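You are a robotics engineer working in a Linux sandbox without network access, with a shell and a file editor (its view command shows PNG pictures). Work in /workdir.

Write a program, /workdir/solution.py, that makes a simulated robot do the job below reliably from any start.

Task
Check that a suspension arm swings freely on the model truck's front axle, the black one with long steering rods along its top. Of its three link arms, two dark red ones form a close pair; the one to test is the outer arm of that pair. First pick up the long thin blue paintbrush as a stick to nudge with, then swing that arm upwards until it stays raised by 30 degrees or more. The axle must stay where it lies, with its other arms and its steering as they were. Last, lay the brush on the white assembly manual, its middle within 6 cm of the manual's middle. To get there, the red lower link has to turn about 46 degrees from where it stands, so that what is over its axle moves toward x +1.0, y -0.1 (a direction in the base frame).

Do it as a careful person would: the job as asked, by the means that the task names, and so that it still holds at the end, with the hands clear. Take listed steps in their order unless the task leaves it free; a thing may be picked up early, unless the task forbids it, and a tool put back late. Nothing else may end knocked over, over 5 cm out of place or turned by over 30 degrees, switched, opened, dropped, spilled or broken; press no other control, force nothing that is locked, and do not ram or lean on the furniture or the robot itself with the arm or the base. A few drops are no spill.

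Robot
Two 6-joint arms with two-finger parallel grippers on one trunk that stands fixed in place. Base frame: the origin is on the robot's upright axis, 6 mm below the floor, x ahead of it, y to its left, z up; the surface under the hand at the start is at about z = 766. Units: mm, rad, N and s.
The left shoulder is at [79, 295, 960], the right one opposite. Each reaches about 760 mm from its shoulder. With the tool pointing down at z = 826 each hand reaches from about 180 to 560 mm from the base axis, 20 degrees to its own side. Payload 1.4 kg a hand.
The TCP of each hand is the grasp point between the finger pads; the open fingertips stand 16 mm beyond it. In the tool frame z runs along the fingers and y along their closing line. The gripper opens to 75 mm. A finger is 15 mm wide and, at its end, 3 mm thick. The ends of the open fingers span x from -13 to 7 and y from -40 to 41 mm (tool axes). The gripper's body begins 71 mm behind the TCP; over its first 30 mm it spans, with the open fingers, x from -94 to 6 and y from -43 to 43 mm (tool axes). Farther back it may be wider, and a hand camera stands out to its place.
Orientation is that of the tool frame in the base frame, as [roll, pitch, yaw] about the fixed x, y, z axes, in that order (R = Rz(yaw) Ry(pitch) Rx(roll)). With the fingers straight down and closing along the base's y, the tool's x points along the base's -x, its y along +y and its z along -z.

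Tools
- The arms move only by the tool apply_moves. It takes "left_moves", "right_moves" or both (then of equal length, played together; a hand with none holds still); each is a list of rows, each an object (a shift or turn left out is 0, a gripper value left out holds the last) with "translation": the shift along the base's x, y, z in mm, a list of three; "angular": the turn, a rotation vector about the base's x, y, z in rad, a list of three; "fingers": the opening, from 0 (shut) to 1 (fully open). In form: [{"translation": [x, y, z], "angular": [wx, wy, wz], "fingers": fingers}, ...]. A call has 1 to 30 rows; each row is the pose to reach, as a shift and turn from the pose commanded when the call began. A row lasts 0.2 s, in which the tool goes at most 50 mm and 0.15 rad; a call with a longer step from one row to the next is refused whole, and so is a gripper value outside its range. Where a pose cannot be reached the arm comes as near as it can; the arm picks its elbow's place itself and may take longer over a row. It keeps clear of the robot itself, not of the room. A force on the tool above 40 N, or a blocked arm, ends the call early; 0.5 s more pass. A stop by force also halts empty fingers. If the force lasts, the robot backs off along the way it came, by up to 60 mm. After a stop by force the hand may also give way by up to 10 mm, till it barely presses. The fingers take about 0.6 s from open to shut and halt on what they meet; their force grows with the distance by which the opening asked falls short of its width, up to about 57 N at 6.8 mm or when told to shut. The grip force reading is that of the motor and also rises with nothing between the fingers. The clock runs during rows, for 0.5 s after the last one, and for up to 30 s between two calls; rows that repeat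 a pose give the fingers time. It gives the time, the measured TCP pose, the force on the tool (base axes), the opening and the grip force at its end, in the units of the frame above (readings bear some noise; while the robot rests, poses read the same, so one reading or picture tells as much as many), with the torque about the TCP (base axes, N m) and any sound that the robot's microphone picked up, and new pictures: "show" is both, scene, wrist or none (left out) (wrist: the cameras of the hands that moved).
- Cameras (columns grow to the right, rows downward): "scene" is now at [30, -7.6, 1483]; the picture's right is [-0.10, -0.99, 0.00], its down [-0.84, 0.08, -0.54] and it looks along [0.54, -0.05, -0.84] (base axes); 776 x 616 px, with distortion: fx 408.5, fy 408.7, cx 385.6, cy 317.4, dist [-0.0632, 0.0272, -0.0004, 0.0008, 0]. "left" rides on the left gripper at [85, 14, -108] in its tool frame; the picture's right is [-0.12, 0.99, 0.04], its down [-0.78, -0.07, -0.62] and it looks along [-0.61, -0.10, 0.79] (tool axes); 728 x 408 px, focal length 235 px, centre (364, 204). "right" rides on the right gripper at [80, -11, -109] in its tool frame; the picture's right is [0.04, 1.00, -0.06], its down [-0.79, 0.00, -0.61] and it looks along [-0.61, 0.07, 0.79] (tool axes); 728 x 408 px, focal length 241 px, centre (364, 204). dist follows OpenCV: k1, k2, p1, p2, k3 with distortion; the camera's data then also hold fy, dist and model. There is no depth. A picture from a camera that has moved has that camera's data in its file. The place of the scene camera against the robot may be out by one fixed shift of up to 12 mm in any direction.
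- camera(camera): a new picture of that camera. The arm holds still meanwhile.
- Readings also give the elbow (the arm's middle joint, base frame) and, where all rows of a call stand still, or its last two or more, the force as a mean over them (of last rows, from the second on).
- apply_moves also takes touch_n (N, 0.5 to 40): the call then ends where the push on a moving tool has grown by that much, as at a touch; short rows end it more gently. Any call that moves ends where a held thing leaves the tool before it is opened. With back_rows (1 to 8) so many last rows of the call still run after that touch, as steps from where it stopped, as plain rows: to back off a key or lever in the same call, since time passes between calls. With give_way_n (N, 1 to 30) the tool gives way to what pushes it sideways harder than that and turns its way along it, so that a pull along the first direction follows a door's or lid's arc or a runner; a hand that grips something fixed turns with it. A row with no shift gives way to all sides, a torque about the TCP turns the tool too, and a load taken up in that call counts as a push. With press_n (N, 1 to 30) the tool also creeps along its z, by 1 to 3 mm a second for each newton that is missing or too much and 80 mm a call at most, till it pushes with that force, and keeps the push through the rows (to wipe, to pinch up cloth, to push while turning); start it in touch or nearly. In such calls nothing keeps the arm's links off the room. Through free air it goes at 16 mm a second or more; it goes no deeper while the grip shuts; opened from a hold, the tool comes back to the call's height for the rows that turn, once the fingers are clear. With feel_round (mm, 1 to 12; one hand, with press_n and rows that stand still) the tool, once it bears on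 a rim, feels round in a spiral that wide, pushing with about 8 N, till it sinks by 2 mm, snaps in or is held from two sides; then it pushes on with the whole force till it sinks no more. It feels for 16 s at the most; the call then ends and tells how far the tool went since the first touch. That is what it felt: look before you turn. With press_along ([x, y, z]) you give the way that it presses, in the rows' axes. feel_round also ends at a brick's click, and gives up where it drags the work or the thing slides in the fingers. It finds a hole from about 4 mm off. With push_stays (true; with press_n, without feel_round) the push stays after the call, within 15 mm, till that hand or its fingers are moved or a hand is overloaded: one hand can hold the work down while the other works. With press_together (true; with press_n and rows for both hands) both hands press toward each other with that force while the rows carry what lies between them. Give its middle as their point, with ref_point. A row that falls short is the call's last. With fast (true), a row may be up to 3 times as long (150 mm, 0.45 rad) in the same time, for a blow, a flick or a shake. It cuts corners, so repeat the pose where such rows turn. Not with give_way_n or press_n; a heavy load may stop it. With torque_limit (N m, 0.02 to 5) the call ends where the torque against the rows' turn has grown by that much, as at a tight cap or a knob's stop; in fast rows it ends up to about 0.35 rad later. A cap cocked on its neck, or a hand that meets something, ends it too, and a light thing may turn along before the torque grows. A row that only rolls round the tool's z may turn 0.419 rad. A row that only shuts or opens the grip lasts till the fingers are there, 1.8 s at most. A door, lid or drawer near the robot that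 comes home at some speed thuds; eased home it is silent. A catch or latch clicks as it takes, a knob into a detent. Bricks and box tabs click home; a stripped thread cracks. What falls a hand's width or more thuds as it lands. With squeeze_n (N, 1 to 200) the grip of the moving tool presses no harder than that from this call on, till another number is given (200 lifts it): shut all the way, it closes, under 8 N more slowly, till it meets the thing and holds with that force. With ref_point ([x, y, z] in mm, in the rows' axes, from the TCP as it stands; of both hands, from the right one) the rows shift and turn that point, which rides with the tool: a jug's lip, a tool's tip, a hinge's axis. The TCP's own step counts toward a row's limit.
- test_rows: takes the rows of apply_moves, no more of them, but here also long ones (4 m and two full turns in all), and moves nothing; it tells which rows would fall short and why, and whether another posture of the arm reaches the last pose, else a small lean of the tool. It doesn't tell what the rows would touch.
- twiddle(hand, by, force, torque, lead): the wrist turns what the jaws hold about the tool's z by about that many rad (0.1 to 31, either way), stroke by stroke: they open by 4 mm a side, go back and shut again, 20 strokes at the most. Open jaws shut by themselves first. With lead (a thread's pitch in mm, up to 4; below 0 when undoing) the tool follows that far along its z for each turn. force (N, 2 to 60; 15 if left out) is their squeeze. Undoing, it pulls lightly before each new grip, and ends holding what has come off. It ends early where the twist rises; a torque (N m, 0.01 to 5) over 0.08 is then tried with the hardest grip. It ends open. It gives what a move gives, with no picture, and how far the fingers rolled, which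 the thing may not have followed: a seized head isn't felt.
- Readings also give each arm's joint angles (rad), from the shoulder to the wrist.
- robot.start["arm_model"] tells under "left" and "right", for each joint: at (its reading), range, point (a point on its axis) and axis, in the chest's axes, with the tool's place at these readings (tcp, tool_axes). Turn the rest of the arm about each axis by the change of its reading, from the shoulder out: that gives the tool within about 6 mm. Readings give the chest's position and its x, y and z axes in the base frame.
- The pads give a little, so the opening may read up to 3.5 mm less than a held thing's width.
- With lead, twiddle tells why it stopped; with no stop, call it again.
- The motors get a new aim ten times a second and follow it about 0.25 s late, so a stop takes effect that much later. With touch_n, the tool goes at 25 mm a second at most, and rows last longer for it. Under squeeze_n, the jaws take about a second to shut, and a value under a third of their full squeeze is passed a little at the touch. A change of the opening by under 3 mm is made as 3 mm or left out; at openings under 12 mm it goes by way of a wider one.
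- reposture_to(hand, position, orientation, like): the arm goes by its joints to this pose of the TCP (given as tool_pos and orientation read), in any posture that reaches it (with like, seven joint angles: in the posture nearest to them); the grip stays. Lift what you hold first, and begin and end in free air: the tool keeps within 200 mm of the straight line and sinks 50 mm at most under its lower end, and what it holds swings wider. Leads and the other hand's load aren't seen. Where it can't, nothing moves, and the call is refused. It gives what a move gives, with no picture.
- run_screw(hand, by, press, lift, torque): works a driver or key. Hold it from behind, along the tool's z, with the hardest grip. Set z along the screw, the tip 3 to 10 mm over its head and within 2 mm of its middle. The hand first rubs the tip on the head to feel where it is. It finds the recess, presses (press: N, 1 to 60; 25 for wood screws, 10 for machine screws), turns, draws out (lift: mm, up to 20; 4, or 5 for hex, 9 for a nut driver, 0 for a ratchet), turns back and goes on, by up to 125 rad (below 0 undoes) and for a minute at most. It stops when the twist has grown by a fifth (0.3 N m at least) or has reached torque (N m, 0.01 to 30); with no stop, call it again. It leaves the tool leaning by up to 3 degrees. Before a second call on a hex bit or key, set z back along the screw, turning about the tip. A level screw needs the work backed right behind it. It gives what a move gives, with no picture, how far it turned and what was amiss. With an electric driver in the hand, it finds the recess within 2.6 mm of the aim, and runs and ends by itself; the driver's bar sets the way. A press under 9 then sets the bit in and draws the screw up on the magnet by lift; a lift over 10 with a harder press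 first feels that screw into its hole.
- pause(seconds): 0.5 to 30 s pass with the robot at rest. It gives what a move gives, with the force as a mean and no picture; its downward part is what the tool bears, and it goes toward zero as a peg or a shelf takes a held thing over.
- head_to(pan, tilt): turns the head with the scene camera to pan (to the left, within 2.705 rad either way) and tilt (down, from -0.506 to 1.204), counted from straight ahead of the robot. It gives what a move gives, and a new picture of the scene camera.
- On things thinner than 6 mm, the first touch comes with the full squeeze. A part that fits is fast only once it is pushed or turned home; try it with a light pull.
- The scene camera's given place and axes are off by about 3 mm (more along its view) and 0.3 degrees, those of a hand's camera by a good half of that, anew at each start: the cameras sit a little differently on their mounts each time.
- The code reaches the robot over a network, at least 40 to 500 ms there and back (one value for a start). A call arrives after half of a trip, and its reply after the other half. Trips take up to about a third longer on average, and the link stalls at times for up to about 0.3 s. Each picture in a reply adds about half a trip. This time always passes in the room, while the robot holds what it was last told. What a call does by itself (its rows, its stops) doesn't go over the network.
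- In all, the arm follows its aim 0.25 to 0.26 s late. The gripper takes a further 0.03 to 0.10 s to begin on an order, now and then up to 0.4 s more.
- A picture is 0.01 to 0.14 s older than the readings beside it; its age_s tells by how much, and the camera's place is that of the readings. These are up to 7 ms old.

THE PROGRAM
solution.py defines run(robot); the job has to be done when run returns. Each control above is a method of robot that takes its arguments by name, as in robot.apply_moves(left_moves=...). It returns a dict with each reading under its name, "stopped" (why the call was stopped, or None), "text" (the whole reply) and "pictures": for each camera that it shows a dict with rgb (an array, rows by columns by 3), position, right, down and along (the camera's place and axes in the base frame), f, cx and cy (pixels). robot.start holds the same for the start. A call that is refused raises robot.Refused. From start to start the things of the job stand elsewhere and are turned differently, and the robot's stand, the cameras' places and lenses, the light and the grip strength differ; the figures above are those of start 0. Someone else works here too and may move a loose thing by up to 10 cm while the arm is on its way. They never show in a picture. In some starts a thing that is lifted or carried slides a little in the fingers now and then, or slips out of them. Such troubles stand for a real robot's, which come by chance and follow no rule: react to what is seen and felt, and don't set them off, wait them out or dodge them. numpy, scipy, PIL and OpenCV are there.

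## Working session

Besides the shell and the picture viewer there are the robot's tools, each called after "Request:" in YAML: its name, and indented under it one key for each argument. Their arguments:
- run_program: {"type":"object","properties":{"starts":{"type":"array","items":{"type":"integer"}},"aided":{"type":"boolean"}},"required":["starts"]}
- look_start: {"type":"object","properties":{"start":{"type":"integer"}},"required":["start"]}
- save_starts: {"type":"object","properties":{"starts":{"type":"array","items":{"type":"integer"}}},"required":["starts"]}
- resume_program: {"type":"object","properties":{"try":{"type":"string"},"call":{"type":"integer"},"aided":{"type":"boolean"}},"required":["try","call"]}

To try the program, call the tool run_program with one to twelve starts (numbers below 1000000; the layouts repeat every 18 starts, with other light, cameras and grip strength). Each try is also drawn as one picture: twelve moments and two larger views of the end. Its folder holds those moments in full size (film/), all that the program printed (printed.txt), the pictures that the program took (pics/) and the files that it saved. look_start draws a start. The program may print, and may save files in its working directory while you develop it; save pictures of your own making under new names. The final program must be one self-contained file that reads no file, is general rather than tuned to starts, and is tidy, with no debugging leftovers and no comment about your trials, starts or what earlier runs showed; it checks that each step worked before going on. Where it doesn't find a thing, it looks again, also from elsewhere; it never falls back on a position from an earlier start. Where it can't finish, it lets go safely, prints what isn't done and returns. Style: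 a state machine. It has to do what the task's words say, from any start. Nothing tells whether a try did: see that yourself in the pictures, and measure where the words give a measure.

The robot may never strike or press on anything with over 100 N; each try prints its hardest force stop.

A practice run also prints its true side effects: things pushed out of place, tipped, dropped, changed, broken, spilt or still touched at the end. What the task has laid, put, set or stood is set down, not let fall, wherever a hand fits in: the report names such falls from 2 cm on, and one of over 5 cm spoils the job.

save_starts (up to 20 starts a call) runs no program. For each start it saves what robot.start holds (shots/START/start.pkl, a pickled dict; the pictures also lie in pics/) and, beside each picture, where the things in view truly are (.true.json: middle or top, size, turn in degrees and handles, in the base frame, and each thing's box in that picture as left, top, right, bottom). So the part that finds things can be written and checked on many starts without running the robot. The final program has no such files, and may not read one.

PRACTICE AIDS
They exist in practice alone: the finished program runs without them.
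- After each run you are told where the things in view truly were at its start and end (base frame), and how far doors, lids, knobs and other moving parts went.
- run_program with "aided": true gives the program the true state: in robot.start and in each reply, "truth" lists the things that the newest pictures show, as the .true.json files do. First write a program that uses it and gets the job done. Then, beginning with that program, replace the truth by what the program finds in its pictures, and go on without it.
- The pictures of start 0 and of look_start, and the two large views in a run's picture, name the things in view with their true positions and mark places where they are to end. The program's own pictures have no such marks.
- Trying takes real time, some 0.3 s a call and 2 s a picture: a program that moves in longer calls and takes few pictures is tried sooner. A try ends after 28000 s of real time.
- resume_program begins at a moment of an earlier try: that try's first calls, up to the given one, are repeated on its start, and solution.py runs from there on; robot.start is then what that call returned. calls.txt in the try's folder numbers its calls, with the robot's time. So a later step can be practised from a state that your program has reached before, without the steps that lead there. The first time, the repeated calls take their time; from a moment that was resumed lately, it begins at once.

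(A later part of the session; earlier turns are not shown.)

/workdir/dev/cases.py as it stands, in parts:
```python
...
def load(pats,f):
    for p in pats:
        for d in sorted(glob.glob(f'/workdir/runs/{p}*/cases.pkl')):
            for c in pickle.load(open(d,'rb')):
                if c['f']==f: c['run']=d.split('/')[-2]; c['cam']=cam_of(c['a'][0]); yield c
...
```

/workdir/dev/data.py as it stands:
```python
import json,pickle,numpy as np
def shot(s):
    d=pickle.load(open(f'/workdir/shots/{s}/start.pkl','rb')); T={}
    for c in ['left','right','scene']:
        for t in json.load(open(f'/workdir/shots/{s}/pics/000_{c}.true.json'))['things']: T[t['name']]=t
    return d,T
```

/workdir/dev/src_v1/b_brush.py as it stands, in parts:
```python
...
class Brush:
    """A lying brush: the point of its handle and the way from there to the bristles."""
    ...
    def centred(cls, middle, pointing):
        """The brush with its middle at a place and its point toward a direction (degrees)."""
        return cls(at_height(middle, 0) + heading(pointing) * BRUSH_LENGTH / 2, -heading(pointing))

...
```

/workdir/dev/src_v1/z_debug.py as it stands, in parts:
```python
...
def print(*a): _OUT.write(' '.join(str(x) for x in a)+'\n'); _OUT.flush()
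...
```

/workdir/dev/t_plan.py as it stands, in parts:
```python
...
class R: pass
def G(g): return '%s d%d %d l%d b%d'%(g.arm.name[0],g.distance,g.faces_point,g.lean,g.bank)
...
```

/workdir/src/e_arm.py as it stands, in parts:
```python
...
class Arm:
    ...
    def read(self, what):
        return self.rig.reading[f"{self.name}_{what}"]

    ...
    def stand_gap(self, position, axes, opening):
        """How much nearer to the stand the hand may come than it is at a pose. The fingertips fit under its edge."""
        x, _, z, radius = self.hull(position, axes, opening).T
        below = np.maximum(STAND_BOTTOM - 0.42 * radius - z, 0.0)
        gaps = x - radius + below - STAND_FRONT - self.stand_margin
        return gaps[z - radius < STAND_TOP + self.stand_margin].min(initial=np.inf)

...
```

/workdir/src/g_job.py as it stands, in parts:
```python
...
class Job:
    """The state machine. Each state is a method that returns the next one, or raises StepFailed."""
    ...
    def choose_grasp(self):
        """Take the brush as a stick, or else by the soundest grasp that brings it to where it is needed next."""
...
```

```bash
cd /workdir && (sed "s#f'src/#f'dev/src_v1/#" dev/t_plan.py > /tmp/tp_old.py; python /tmp/tp_old.py > /tmp/old.txt &  python dev/t_plan.py > /tmp/new.txt; wait); diff <(sed 's/| [0-9.]*s$//' /tmp/old.txt) <(sed 's/| [0-9.]*s$//' /tmp/new.txt); tail -2 /tmp/old.txt /tmp/new.txt
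cat > dev/t_near.py <<'E'
exec(open('dev/t_plan.py').read().split('for s in range(18)')[0])
d,T=shot(3); r=R(); r.start=d; J=Job(r); J.crowding=lambda d:0; J.left.table_z=J.right.table_z=float(sys.argv[1])
for x in (200,185,175,168,162,156):
    row=[]
    for y,yaw in ((120,90),(40,90),(-30,270),(-120,270),(-180,270)):
        J.brush=Brush.centred((x,y),yaw+180)
        try: J.choose_grasp(); row.append('%s o%d g%.0f'%(G(J.grasp),J.grasp.opening,J.grasp.stand_gap(J.brush)))
        except StepFailed: row.append('none')
    print(x,*row,sep=' | ')
E
python dev/t_near.py 762
```

```text
8c8
< 7 | 9/-1 | l d45 0 l0 b-10 ->b0 (285,140) 90 | l d83 1 l20 b0 | ways (240, 275) look 0.48 0.38 | b0 (285,10) 100 | r d118 0 l0 b0 ->b0 (537,-230) 341 off 0 
---
> 7 | 9/-1 | l d32 0 l0 b-10 ->b0 (285,140) 100 | l d83 1 l20 b0 | ways (240, 275) look 0.48 0.38 | b0 (285,10) 100 | r d118 0 l0 b0 ->b0 (537,-230) 341 off 0 
200 | l d118 0 l0 b-10 o36 g1 | l d118 0 l0 b-10 o36 g1 | l d118 1 l0 b-10 o36 g1 | l d118 1 l0 b-10 o36 g1 | r d118 0 l0 b10 o36 g1
185 | l d118 0 l-15 b-18 o18 g3 | l d118 0 l-15 b-18 o18 g3 | l d118 1 l-15 b-18 o18 g3 | l d118 1 l-15 b-18 o18 g3 | l d118 1 l-15 b-18 o18 g3
175 | l d118 0 l0 b-34 o18 g1 | l d118 0 l0 b-34 o18 g1 | r d118 0 l0 b34 o18 g1 | r d118 0 l0 b34 o18 g1 | r d118 1 l0 b-34 o18 g1
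168 | l d118 1 l15 b42 o18 g-2 | l d182 1 l15 b42 o18 g-2 | r d200 1 l15 b-42 o18 g-2 | r d118 1 l15 b-42 o18 g-2 | r d118 1 l15 b-42 o18 g-2
162 | l d118 1 l15 b42 o18 g-8 | l d182 1 l15 b42 o18 g-8 | r d200 1 l15 b-42 o18 g-8 | r d118 1 l15 b-42 o18 g-8 | r d118 1 l15 b-42 o18 g-8
156 | l d118 1 l15 b42 o18 g-14 | l d182 1 l15 b42 o18 g-14 | r d200 1 l15 b-42 o18 g-14 | r d118 1 l15 b-42 o18 g-14 | r d118 1 l15 b-42 o18 g-14tail: option used in invalid context -- 2
```

```bash
cd /workdir && cat > dev/y_first.py <<'E'

_rl=Job.look_round
def look_round(s):
    if getattr(s,'stop',0): return None
    return _rl(s)
Job.look_round=look_round
_pd=Job.put_down
def put_down(s):
    r=_pd(s); s.stop=1; return r
Job.put_down=put_down
MOST_FAILURES=5
E
bash dev/mk.sh src/f_nudge.py src/g_job.py dev/y_first.py
```

```text
(no output)
```

Request:
resume_program:
  try: "024_start1011"
  call: 9
  aided: true

```text
start 1011: the program ran to its end; ended at 256 s after 115 calls; force stops 0; side effects: none; picture: runs/030_start1011/film.png
truly, at the start (base frame, mm): grease brush middle [226.0, 38.0, 767.0], turned 84.0 degrees; red lower link middle [461.0, 348.0, 770.0], turned to -0.8 degrees (shut 0.0, open 53.0); assembly manual middle [537.0, -153.0, 765.0], turned -172.0 degrees; red upper link middle [465.0, 323.0, 779.0], turned to -0.6 degrees (shut 0.0, open 55.0); front lower link middle [467.0, 287.0, 777.0], turned to -0.6 degrees (shut 0.0, open 45.0); drag link middle [533.0, 287.0, 811.0], turned to 0.4 degrees (shut 0.0, open -70.0); tie rod middle [537.0, 306.0, 806.0], turned to -0.0 degrees (shut 0.0, open 33.0); front axle middle [525.0, 307.0, 780.0], turned 91.0 degrees; right steering knuckle middle [529.0, 393.0, 783.0],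 turned to 0.0 degrees (shut 0.0, open 32.0); servo plug middle [451.0, 201.0, 766.0], turned -3.0 degrees; right front stub shaft middle [527.0, 409.0, 779.0], turned to 0.0 degrees (shut 0.0, open 360.0); link bracket middle [447.0, 56.0, 767.0], turned -49.0 degrees; left steering knuckle middle [531.0, 221.0, 783.0], turned to 0.0 degrees (shut 0.0, open 32.0); left front stub shaft middle [530.0, 205.0, 779.0], turned to 0.0 degrees (shut 0.0, open 360.0); servo lead middle [455.0, 144.0, 766.0]; loop strap length middle [514.0, 92.0, 818.0], turned to -0.0 degrees (shut 0.0, open 75.0)
truly, at the end (base frame, mm): grease brush middle [166.0, 76.0, 765.0], turned 93.0 degrees; red lower link middle [461.0, 348.0, 770.0], turned to -0.8 degrees (shut 0.0, open 53.0); assembly manual middle [537.0, -153.0, 765.0], turned -172.0 degrees; steering wheel middle [488.0, -615.0, 909.0], turned to -0.0 degrees (shut 0.0, open 35.0); radio switch middle [522.0, -571.0, 948.0], turned to -24.0 degrees (shut -24.0, open 24.0); bind button middle [492.0, -462.0, 780.0], slid to -0.0 (shut 0.0, open 2.0); receiver box middle [488.0, -433.0, 788.0], turned -105.0 degrees; red upper link middle [465.0, 323.0, 779.0], turned to -0.6 degrees (shut 0.0, open 55.0); radio transmitter middle [533.0, -591.0, 869.0], turned -94.0 degrees; throttle trigger middle [531.0, -616.0, 864.0], turned to -0.0 degrees (shut 0.0, open 22.0); right steering knuckle middle [529.0, 393.0, 783.0], turned to 0.0 degrees (shut 0.0, open 32.0); front lower link middle [467.0, 287.0, 777.0], turned to -0.6 degrees (shut 0.0, open 45.0); tool case middle [554.0, 502.0, 772.0], turned -79.0 degrees; tool case lid middle [553.0, 499.0, 767.0], turned to 0.2 degrees (shut 0.0, open 100.0); bit handle middle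 [552.0, 539.0, 780.0], turned 101.0 degrees; upper case spine middle [541.0, 572.0, 770.0], turned to 0.2 degrees (shut 0.0, open 100.0)
truly, parts that move: red lower link turns from 0 (shut) to 53 (open) degrees: -0.8 at the start, -0.8 to -0.8 on the way, -0.8 at the end; red upper link turns from 0 (shut) to 55 (open) degrees: -0.6 at the start, -0.6 to -0.6 on the way, -0.6 at the end; front lower link turns from 0 (shut) to 45 (open) degrees: -0.6 at the start, -0.6 to -0.6 on the way, -0.6 at the end; drag link turns from 0 (shut) to -70 (open) degrees: 0.4 at the start, 0.4 to 0.4 on the way, 0.4 at the end; tie rod turns from 0 (shut) to 33 (open) degrees: -0 at the start, -0 to -0 on the way, -0 at the end; right steering knuckle turns from 0 (shut) to 32 (open) degrees: 0 at the start, 0 to 0 on the way, 0 at the end; right front stub shaft turns from 0 (shut) to 360 (open) degrees: 0 at the start, 0 to 0 on the way, 0 at the end; left steering knuckle turns from 0 (shut) to 32 (open) degrees: 0 at the start, 0 to 0 on the way, 0 at the end
```

```bash
cd /workdir && cut -c1-420 runs/030_start1011/out.txt | sed 's/ L -0.8.*//' | head -70; grep -n "B \[" runs/017_start75/out.txt | head -7 | cut -c1-200;  head -12 runs/017_start75/calls.txt
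```

```text
STATE look_round
   #1 pic scene
   #2 pic scene
   #3 pic scene
   #4 pic scene
   #6 l t 37.3 at [290.7 122.9 911.9] err [0.7 2.9 1.9] [-0.8  0.5 -0.3] F [0.4, 0.0, 2.4] w 17.8 0.0 B [174.0, 77.0, 766.0] yaw 90.0 z [759.0, 774.0]
   #7 pic left
   #8 l t 42.7 at [271.3 473.  981.2] err [1.3 3.  1.2] [ 0.2  0.2 -0.1] F [-4.5, -3.1, -2.5] w 17.8 0.2 B [174.0, 77.0, 766.0] yaw 90.0 z [759.0, 774.0]
STATE pick_up left d160 True lean 0 42 op18  brush [170.9  87.5 768.7] 90
   #10 l t 50.1 at [190.  129.  849.4] err [3.2 3.  3.5] [ 1.5  0.2 -1.6] F [1.0, 0.5, 1.7] w 17.8 0.0 B [174.0, 77.0, 766.0] yaw 90.0 z [759.0, 774.0]
   #11 pic left
   #12 l t 51.7 at [188.4 129.1 805.7] err [1.5 3.2 1.8] [ 0.8  0.4 -0.5] F [-1.7, -1.0, 1.7] w 17.8 0.1 B [174.0, 77.0, 766.0] yaw 90.0 z [759.0, 774.0]
   #13 pic left
   #14 l t 54.0 at [181.8 128.7 785.2] err [ 3.8  2.7 21.3] [0.4 1.7 0.2] F [4.9, 5.2, 17.8] w 17.5 0.1 B [174.0, 77.0, 766.0] yaw 90.0 z [759.0, 774.0]
   #15 pic left
   #16 l t 55.2 at [181.7 129.3 786.1] err [-0.1  0.6  8.9] [-0.1  0.9  0.3] F [1.1, 2.2, 9.0] w 17.8 0.1 B [174.0, 77.0, 766.0] yaw 90.0 z [759.0, 774.0]
pick_up: the fingers have not caught the brush
STATE recover
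   #19 l t 60.1 at [191.5 131.1 832.3] err [-0.8  2.5  3.7] [0.7 0.2 0.3] F [0.4, -0.4, -1.7] w 18.2 0.1 B [166.0, 76.0, 765.0] yaw 93.0 z [754.0, 776.0]
STATE look_round
   TEXT ['left hand out of reach, approached as far as the arm can: row 2 (row 2: joint 4 at its end (1 is at the shoulder); short by 5.0 mm and 0.0 rad)']
   #20 l t 61.1 at [189.8 132.9 901.7] err [ -80.2 -337.1  -78.3] [26.6 41.  62.1] F [0.2, 0.5, -1.8] w 18.2 0.1 B [166.0, 76.0, 765.0] yaw 93.0 z [754.0, 776.0]
look_round: the left arm was stopped: out of reach
STATE recover
STATE look_round
   #21 l t 65.8 at [274.3 474.2 985.2] err [4.3 4.2 5.2] [-0.2 -0.7  0.1] F [0.7, 0.7, -1.8] w 18.2 0.0 B [166.0, 76.0, 765.0] yaw 93.0 z [754.0, 776.0]
   #22 pic scene
   #23 pic scene
   #24 pic scene
   #25 pic scene
   #27 l t 78.2 at [291.7 119.3 912.1] err [ 1.7 -0.7  2.1] [-0.  -0.   0.1] F [1.5, -1.1, -0.2] w 18.2 0.0 B [166.0, 76.0, 765.0] yaw 93.0 z [754.0, 776.0]
   #28 pic left
   #29 l t 83.7 at [267.1 467.2 979. ] err [-2.9 -2.8 -1. ] [-0.8  1.6  0. ] F [-3.1, -2.9, -1.8] w 18.2 0.0 B [166.0, 76.0, 765.0] yaw 93.0 z [754.0, 776.0]
STATE pick_up right d20 True lean -15 42 op18  brush [165.9  88.1 773.5] 93
   #31 r t 92.6 at [186.4 -12.5 847.3] err [-0.9  3.   0.5] [0.1 0.6 0.1] F [-0.6, 0.3, 2.2] w 18.2 0.0 B [166.0, 76.0, 765.0] yaw 93.0 z [754.0, 776.0]
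   #32 pic right
STATE pick_up right d20 True lean -15 42 op18  brush [159.4  80.6 768.7] 95
   #34 r t 97.0 at [184.9 -18.9 849.3] err [-2.3  3.6  2.5] [0.3 0.7 0. ] F [-1.2, 0.0, 1.9] w 18.2 0.1 B [166.0, 76.0, 765.0] yaw 93.0 z [754.0, 776.0]
   #35 pic right
STATE pick_up right d20 True lean -15 42 op18  brush [159.5  81.  768.7] 95
   #37 r t 101.5 at [185.1 -21.5 846. ] err [-2.1  0.6 -0.8] [0.  0.4 0.3] F [-0.5, 0.1, 1.5] w 18.2 0.1 B [166.0, 76.0, 765.0] yaw 93.0 z [754.0, 776.0]
   #38 pic right
STATE pick_up right d20 True lean -15 42 op18  brush [160.4  80.7 768.7] 94
   #40 r t 106.1 at [186.1 -22.  846.3] err [-1.1  0.5 -0.5] [-0.5  0.2 -0.7] F [2.1, 1.7, 0.8] w 18.2 0.0 B [166.0, 76.0, 765.0] yaw 93.0 z [754.0, 776.0]
   #41 pic right
STATE pick_up right d20 True lean 0 34 op18  brush [160.3  81.5 768.7] 95
   #43 r t 111.1 at [185.5 -20.3 849.1] err [-0.2 -1.1  1.8] [ 0.  -0.1 -0.1] F [-0.1, 1.2, 1.9] w 18.2 0.0 B [166.0, 76.0, 765.0] yaw 93.0 z [754.0, 776.0]
   #44 pic right
STATE pick_up left d20 False lean -15 -42 op18  brush [159.2  81.  768.7] 94
   #45 r t 117.9 at [ 265.3 -472.5  983.9] err [-4.7 -2.5  3.9] [-0.6 -0.5 -0.2] F [0.1, 0.6, -1.9] w 18.2 0.1 B [166.0, 76.0, 765.0] yaw 93.0 z [754.0, 776.0]
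   #47 l t 124.8 at [191.    1.1 860.8] err [3.6 0.7 4.4] [-0.6 -0.2 -0.4] F [-1.3, 0.0, 0.9] w 18.2 0.1 B [166.0, 76.0, 765.0] yaw 93.0 z [754.0, 776.0]
   #48 pic left
   #49 l t 126.4 at [190.7   1.2 814.6] err [3.3 0.2 0.2] [-0.1  0.1  0.2] F [-0.2, -0.5, 0.8] w 18.2 0.0 B [166.0, 76.0, 765.0] yaw 93.0 z [754.0, 776.0]
   #50 pic left
   #51 l t 128.7 at [187.    0.8 784.4] err [ 1.8 -0.3 10. ] [-0.5 -0.1  0.1] F [-0.1, 1.4, 7.3] w 17.8 0.0 B [166.0, 76.0, 765.0] yaw 93.0 z [754.0, 776.0]
   #52 pic left
   #53 l t 129.9 at [187.2   0.9 784.5] err [0.2 0.1 8.1] [ 0.   0.1 -0.1] F [1.0, 0.5, 5.7] w 17.8 0.0 B [166.0, 76.0, 765.0] yaw 93.0 z [754.0, 776.0]
pick_up: the fingers have not caught the brush
STATE recover
   #56 l t 134.8 at [190.1   5.2 828.6] err [-2.7  5.   2.1] [0.6 0.7 0.4] F [-0.8, -1.1, -2.0] w 18.2 0.0 B [166.0, 76.0, 765.0] yaw 93.0 z [754.0, 776.0]
STATE look_round
   #57 l t 140.5 at [268.7 469.4 981.8] err [-1.3 -0.6  1.8] [ 0.3 -0.4 -0.2] F [1.0, 0.0, -0.5] w 18.2 0.0 B [166.0, 76.0, 765.0] yaw 93.0 z [754.0, 776.0]
   #58 pic scene
   #59 pic scene
   #60 pic scene
   #61 pic scene
   #63 l t 153.1 at [291.2 120.1 908.6] err [ 1.2  0.1 -1.4] [-0.1  0.   0.4] F [0.7, -0.6, 1.3] w 18.2 0.0 B [166.0, 76.0, 765.0] yaw 93.0 z [754.0, 776.0]
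   #64 pic left
   #65 l t 158.5 at [269.8 469.8 978.2] err [-0.2 -0.2 -1.8] [-0.1  0.7 -0. ] F [-2.6, -2.5, -2.5] w 18.2 0.2 B [166.0, 76.0, 765.0] yaw 93.0 z [754.0, 776.0]
STATE pick_up left d20 False lean -15 -42 op18  brush [165.1  87.7 772.5] 92
2:   #1 l t 2.5 at [269.1 473.2 978.2] err [-0.9  3.2 -1.8] [ 0.2  0.1 -0.1] F [-2.5, -2.9, -1.4] w 75.0 0.1 B [226.0, 38.0, 767.0] yaw 84.0 z [762.0, 771.0] L -0.8 [512.0, 346.0, 769.0] -0.01
3:   #2 r t 7.4 at [ 267.  -471.6  978.3] err [-3.  -1.6 -1.7] [-0.2  0.5 -0. ] F [3.1, -2.3, 0.8] w 75.0 0.0 B [226.0, 38.0, 767.0] yaw 84.0 z [762.0, 771.0] L -0.8 [512.0, 346.0, 769.0] -0.01
6:   #5 l t 17.8 at [228.4  48.8 849.2] err [-1.7 -1.  -0.8] [-0.1  0.2  0. ] F [-0.8, -0.3, 1.5] w 36.0 0.0 B [226.0, 38.0, 767.0] yaw 84.0 z [762.0, 771.0] L -0.8 [512.0, 346.0, 769.0] -0.01
8:   #7 l t 19.8 at [228.8  55.2 807.2] err [-2.1 -0.2 -0.8] [ 0.1  0.3 -0.3] F [-0.9, 0.3, 1.4] w 36.0 0.1 B [159.0, 54.0, 767.0] yaw 100.0 z [762.0, 771.0] L -0.8 [512.0, 346.0, 769.0] -0.01
11:   #9 l t 27.2 at [268.9 470.6 982.2] err [-1.1  0.6  2.2] [0.3 0.2 0. ] F [-3.7, -3.0, -1.4] w 36.0 0.1 B [159.0, 54.0, 767.0] yaw 100.0 z [762.0, 771.0] L -0.8 [512.0, 346.0, 769.0] -0.01
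12:   #11 r t 34.4 at [190.5 -32.1 869.1] err [-1.3  1.1 19.6] [-0.  -0.3  0.1] F [2.0, 1.8, 1.4] w 36.0 0.0 B [159.0, 54.0, 767.0] yaw 100.0 z [762.0, 771.0] L -0.8 [512.0, 346.0, 769.0] -0.01
16:   #12 r t 39.8 at [ 268.3 -472.8  978.9] err [-1.7 -2.8 -1.1] [ 0.8 -0.5 -0.2] F [0.4, -0.3, -2.3] w 36.0 0.1 B [159.0, 54.0, 767.0] yaw 100.0 z [762.0, 771.0] L -0.8 [512.0, 346.0, 769.0] -0.01
1 2.5 s apply_moves
2 7.4 s apply_moves
3 8.8 s head_to
4 11.5 s apply_moves
5 17.8 s apply_moves
6 18.1 s camera
7 19.8 s apply_moves
8 20.1 s camera
9 27.2 s apply_moves
10 29.0 s apply_moves
11 34.4 s apply_moves
12 39.8 s apply_moves
```

```bash
cd /workdir && cat > dev/pics.py <<'E'
import pickle,sys,numpy as np,cv2
L=pickle.load(open(sys.argv[1]+'/log.pkl','rb')); g=float(sys.argv[2]); ims=[]
for i in sys.argv[3:]:
    p=list(L[int(i)][2]['pictures'].values())[0]; im=(255*(np.asarray(p['rgb'])/255.)**g).astype(np.uint8)
    ims.append(cv2.putText(cv2.resize(im,(728,408)),i,(5,25),0,.8,(0,255,0),2))
while len(ims)%2: ims.append(ims[0]*0)
cv2.imwrite('/tmp/v.png',np.vstack([np.hstack(ims[i:i+2]) for i in range(0,len(ims),2)])[...,::-1])
E
python dev/pics.py runs/030_start1011 0.5 7 11 13 15 32 52
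```

```text
(no output)
```

View /tmp/v.png

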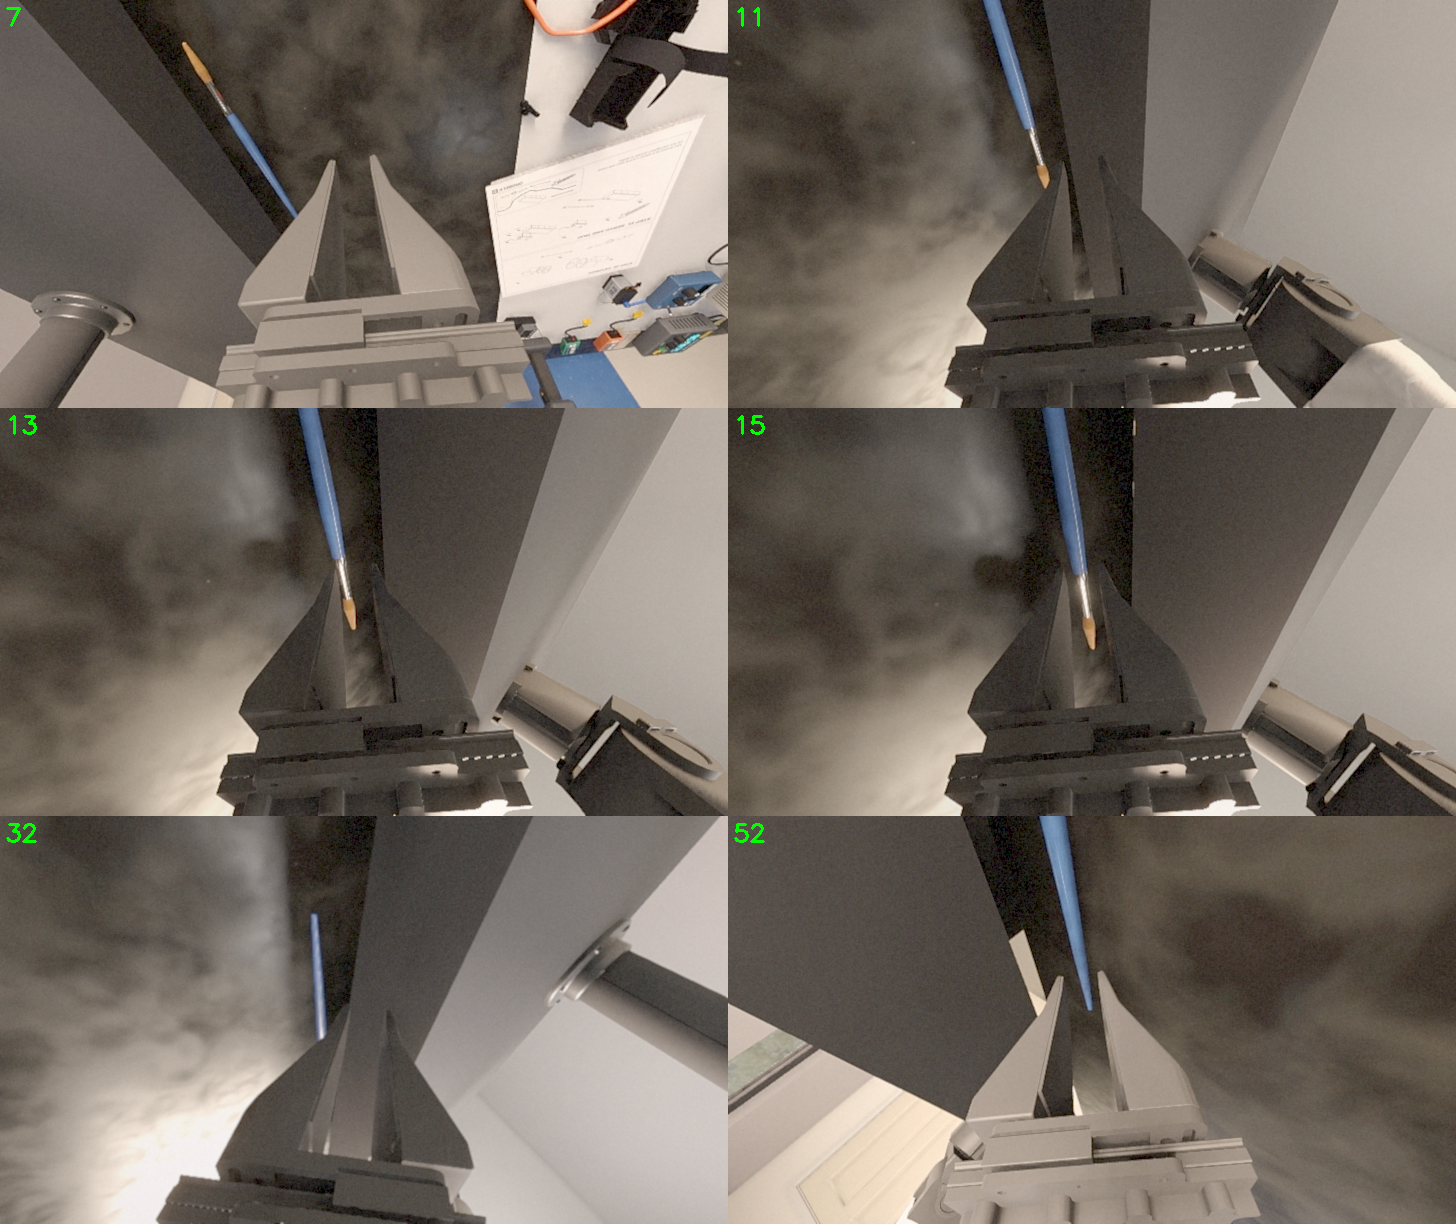

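```bash
cd /workdir && python - <<'E'
import glob,re,collections
C=collections.defaultdict(list)
for f in sorted(glob.glob('runs/0[12]*/out.txt')):
    L=[l for l in open(f).read().split('\n') if l and not l.startswith('   ')]
    for a,b in zip(L,L[1:]):
        m=re.match(r'STATE pick_up (\w+) d(\d+) (\w+) lean (-?\d+) (-?[\d.]+)( op\d+)?',a)
        if m: C[(abs(float(m[5])),m[6])].append((int(m[2]),int(m[4]),b[:45]))
for k,v in C.items():
    print(k,collections.Counter(x[2] for x in v) if k[0]==0 else v)
import pickle
d=pickle.load(open('shots/3/start.pkl','rb')); print(d['arm_model']['left']['range'])
E
```

```text
(0.0, None) Counter({'STATE raise_link': 39, 'STATE put_down': 25, 'STATE pick_up left d118 False lean 15 0  brus': 20, "pick_up: the brush is not within this grasp's": 14, 'STATE pick_up left d118 True lean 0 -10  brus': 10, 'STATE pick_up left d81 True lean 14 0.0 stick': 7, 'STATE give_up': 5, 'STATE pick_up right d118 False lean 0 0  brus': 5, 'STATE pick_up left d118 False lean 15 10  bru': 4, 'STATE pick_up left d118 False lean 0 0  brush': 3, 'STATE pick_up left d118 True lean 0 0  brush ': 2, 'STATE pick_up left d100 False lean 0 0  brush': 2, 'STATE pick_up right d100 False lean 0 0  brus': 2, 'STATE pick_up right d118 False lean 0 10  bru': 2, 'STATE pick_up right d100 False lean 15 0  bru': 2, 'STATE pick_up right d100 True lean -15 0  bru': 2, 'STATE pick_up left d80 False lean 15 0  brush': 1, 'STATE pick_up left d71 True lean 14 0.0 stick': 1, 'STATE pick_up left d118 True lean 0 10  brush': 1, 'STATE pick_up left d100 False lean 0 -10  bru': 1, 'STATE pick_up right d140 False lean 15 -10  b': 1, 'STATE pick_up left d140 True lean -15 -10  br': 1, 'STATE pick_up left d100 True lean 15 10  brus': 1, 'STATE pick_up left d100 True lean 0 0  brush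 ': 1, 'STATE pick_up left d118 True lean -15 -10  br': 1, 'STATE pick_up right d80 False lean -15 -10  b': 1, 'STATE pick_up left d60 True lean 14 0.0 stick': 1, 'STATE pick_up left d118 False lean 0 10  brus': 1, 'STATE pick_up left d140 False lean 15 -10  br': 1, 'STATE pick_up left d100 True lean -15 10  bru': 1, 'STATE pick_up right d100 False lean 0 -10  br': 1, 'STATE pick_up right d118 True lean 0 10  brus': 1, 'STATE pick_up right d80 False lean 15 0  brus': 1, 'STATE pick_up right d80 True lean 0 0  brush ': 1, 'STATE pick_up left d100 False lean -15 0  bru': 1, 'STATE pick_up left d140 False lean 0 -10  bru': 1, 'STATE pick_up right d118 False lean 30 10  br': 1, 'pick_up: the left arm was stopped: stopped in': 1, 'STATE pick_up right d118 True lean 0 0  brush': 1, 'STATE pick_up right d30 True lean -15 26  bru': 1})
(10.0, None) [(118, 0, 'STATE pick_up right d118 False lean 0 0  brus'), (118, 0, 'STATE pick_up right d118 False lean 0 0  brus'), (118, 0, 'STATE pick_up right d118 False lean 0 0  brus'), (118, 0, 'STATE pick_up right d118 False lean 0 0  brus'), (118, 0, 'STATE pick_up right d118 False lean 0 0  brus'), (118, 0, 'STATE pick_up right d118 False lean 0 0  brus'), (118, 0, 'STATE pick_up right d100 False lean 0 0  brus'), (118, 15, 'STATE pick_up left d118 False lean 15 10  bru'), (118, 15, 'STATE pick_up left d118 False lean 15 10  bru'), (118, 15, 'STATE pick_up left d118 False lean 15 10  bru'), (118, 15, 'STATE pick_up left d118 False lean 15 10  bru'), (118, 15, 'STATE pick_up left d118 False lean 15 10  bru'), (118, 15, 'STATE pick_up left d118 False lean 15 10  bru'), (118, 15, 'STATE pick_up left d118 False lean 15 10  bru'), (118, 15, 'STATE pick_up left d118 False lean 15 10  bru'), (118, 15, 'STATE pick_up left d118 False lean 15 10  bru'),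 (118, 15, 'STATE pick_up left d118 False lean 15 10  bru'), (118, 15, 'STATE pick_up left d118 False lean 15 10  bru'), (118, 15, 'STATE pick_up left d100 False lean 15 0  brus'), (118, 15, 'STATE pick_up left d118 False lean 15 10  bru'), (118, 15, 'STATE pick_up left d100 False lean 15 0  brus'), (118, 15, 'STATE pick_up left d118 False lean 15 10  bru'), (118, 15, 'STATE pick_up left d118 False lean 15 10  bru'), (118, 15, 'STATE give_up'), (45, 0, 'STATE pick_up right d80 True lean -30 10  bru'), (80, -30, "pick_up: the hand's camera does not find the "), (118, 0, 'STATE pick_up left d118 False lean 15 0  brus'), (118, 0, 'STATE pick_up left d118 False lean 0 10  brus'), (118, 0, 'STATE pick_up left d100 True lean 0 -10  brus'), (100, 0, 'STATE pick_up right d118 False lean 0 0  brus'), (100, 0, 'STATE pick_up left d118 True lean 0 0  brush '), (140, 15, 'STATE pick_up left d140 False lean 15 0  brus'), (140, -15, 'STATE pick_up right d100 False lean 0 0  brus'), (100, 15, 'STATE pick_up left d80 False lean -15 10  bru'), (80, -15, 'STATE give_up'), (118, 0, 'STATE pick_up right d100 False lean 0 0  brus'), (118, -15, 'STATE pick_up right d118 False lean 0 10  bru'), (118, 0, 'STATE pick_up right d140 False lean 15 0  bru'), (118, 0, 'STATE pick_up right d100 False lean -15 10  b'), (100, -15, 'STATE pick_up left d100 True lean 0 0  brush '), (118, 0, 'STATE pick_up left d80 True lean 15 0  brush '), (80, -15, 'STATE pick_up left d140 True lean 0 -10  brus'), (140, 0, 'STATE pick_up left d118 True lean -15 -10  br'), (118, -15, 'STATE pick_up right d140 False lean 0 10  bru'), (140, 0, 'STATE pick_up left d100 True lean -15 0  brus'), (118, 0, 'STATE pick_up left d100 False lean 0 0  brush'), (118, 0, 'STATE pick_up left d100 True lean 0 0  brush '), (140, 15, 'STATE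 pick_up right d118 False lean 0 10  bru'), (118, 0, 'STATE pick_up right d140 False lean -15 0  br'), (100, -15, 'STATE pick_up left d118 True lean 0 -10  brus'), (118, 0, 'STATE pick_up left d100 False lean 0 0  brush'), (100, 0, 'STATE pick_up left d100 False lean -15 10  br'), (100, -15, 'STATE pick_up left d140 True lean -15 0  brus'), (45, 0, 'STATE pick_up left d118 False lean 0 0  brush'), (118, 0, 'STATE pick_up left d118 False lean 0 0  brush'), (118, 15, 'STATE pick_up right d118 False lean 30 -10  b'), (118, 30, 'STATE pick_up right d118 True lean 0 10  brus'), (118, 0, 'STATE pick_up right d62 False lean 0 0  brush'), (140, 0, 'STATE pick_up right d118 True lean 0 10  brus'), (118, 0, 'STATE pick_up right d62 False lean 0 0  brush'), (118, 30, 'STATE pick_up left d118 False lean 15 10  bru'), (118, 15, 'STATE pick_up left d100 False lean -15 0  bru'), (45, 0, 'STATE put_down'), (45, 0, 'STATE put_down')]
(26.0, None) [(30, -15, 'pick_up: the right arm was stopped: out of re'), (30, 0, 'pick_up: the right arm was stopped: out of re'), (182, 0, 'pick_up: the right arm was stopped: out of re'), (30, 0, 'STATE pick_up right d30 True lean 0 26  brush'), (30, 0, 'pick_up: the right arm was stopped: out of re'), (182, 0, 'pick_up: the left arm was stopped: out of rea'), (182, -15, 'pick_up: the right arm was stopped: out of re'), (182, 0, 'STATE pick_up right d182 False lean 0 26  bru'), (182, 0, 'pick_up: the right arm was stopped: out of re'), (182, 0, 'pick_up: the right arm was stopped: out of re'), (182, 0, 'STATE pick_up right d182 False lean -15 18  b'), (182, 30, 'pick_up: the right arm was stopped: out of re'), (182, 0, 'pick_up: the right arm was stopped: out of re'), (182, 0, 'STATE pick_up right d182 False lean 0 26  bru'), (182, 0, 'STATE give_up')]
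(18.0, None) [(182, -30, 'pick_up: the right arm was stopped: out of re'), (182, 0, 'STATE pick_up right d182 False lean 0 26  bru'), (182, -15, 'STATE pick_up right d182 True lean 30 -26  br'), (182, 0, 'STATE pick_up right d182 False lean 0 26  bru'), (182, -30, 'pick_up: the right arm was stopped: out of re')]
(0.0, ' op36') Counter({'STATE raise_link': 43, 'STATE put_down': 39, 'STATE pick_up left d100 False lean 15 0 op36 ': 1, "pick_up: the hand's camera does not find the ": 1, 'STATE pick_up right d118 True lean 0 0 op36  ': 1, 'pick_up: the left arm was stopped: stopped in': 1})
(10.0, ' op36') [(20, 0, 'pick_up: the fingers have not caught the brus'), (80, 0, 'STATE put_down')]
(10.0, ' op18') [(45, 0, 'STATE put_down')]
(0.0, ' op18') Counter({'STATE put_down': 1})
(26.0, ' op18') [(118, 0, 'pick_up: the left arm was stopped: out of rea'), (118, 0, 'pick_up: the right arm was stopped: out of re'), (118, 0, 'pick_up: the left arm was stopped: out of rea'), (118, 0, 'pick_up: the right arm was stopped: out of re')]
[[-2.58309, 3.01942], [-1.53589, 2.05949], [0.0, 0.0], [0.03491, 3.05433], [-1.53589, 1.53589], [0.03491, 3.10669], [-2.05949, 2.05949]]
```

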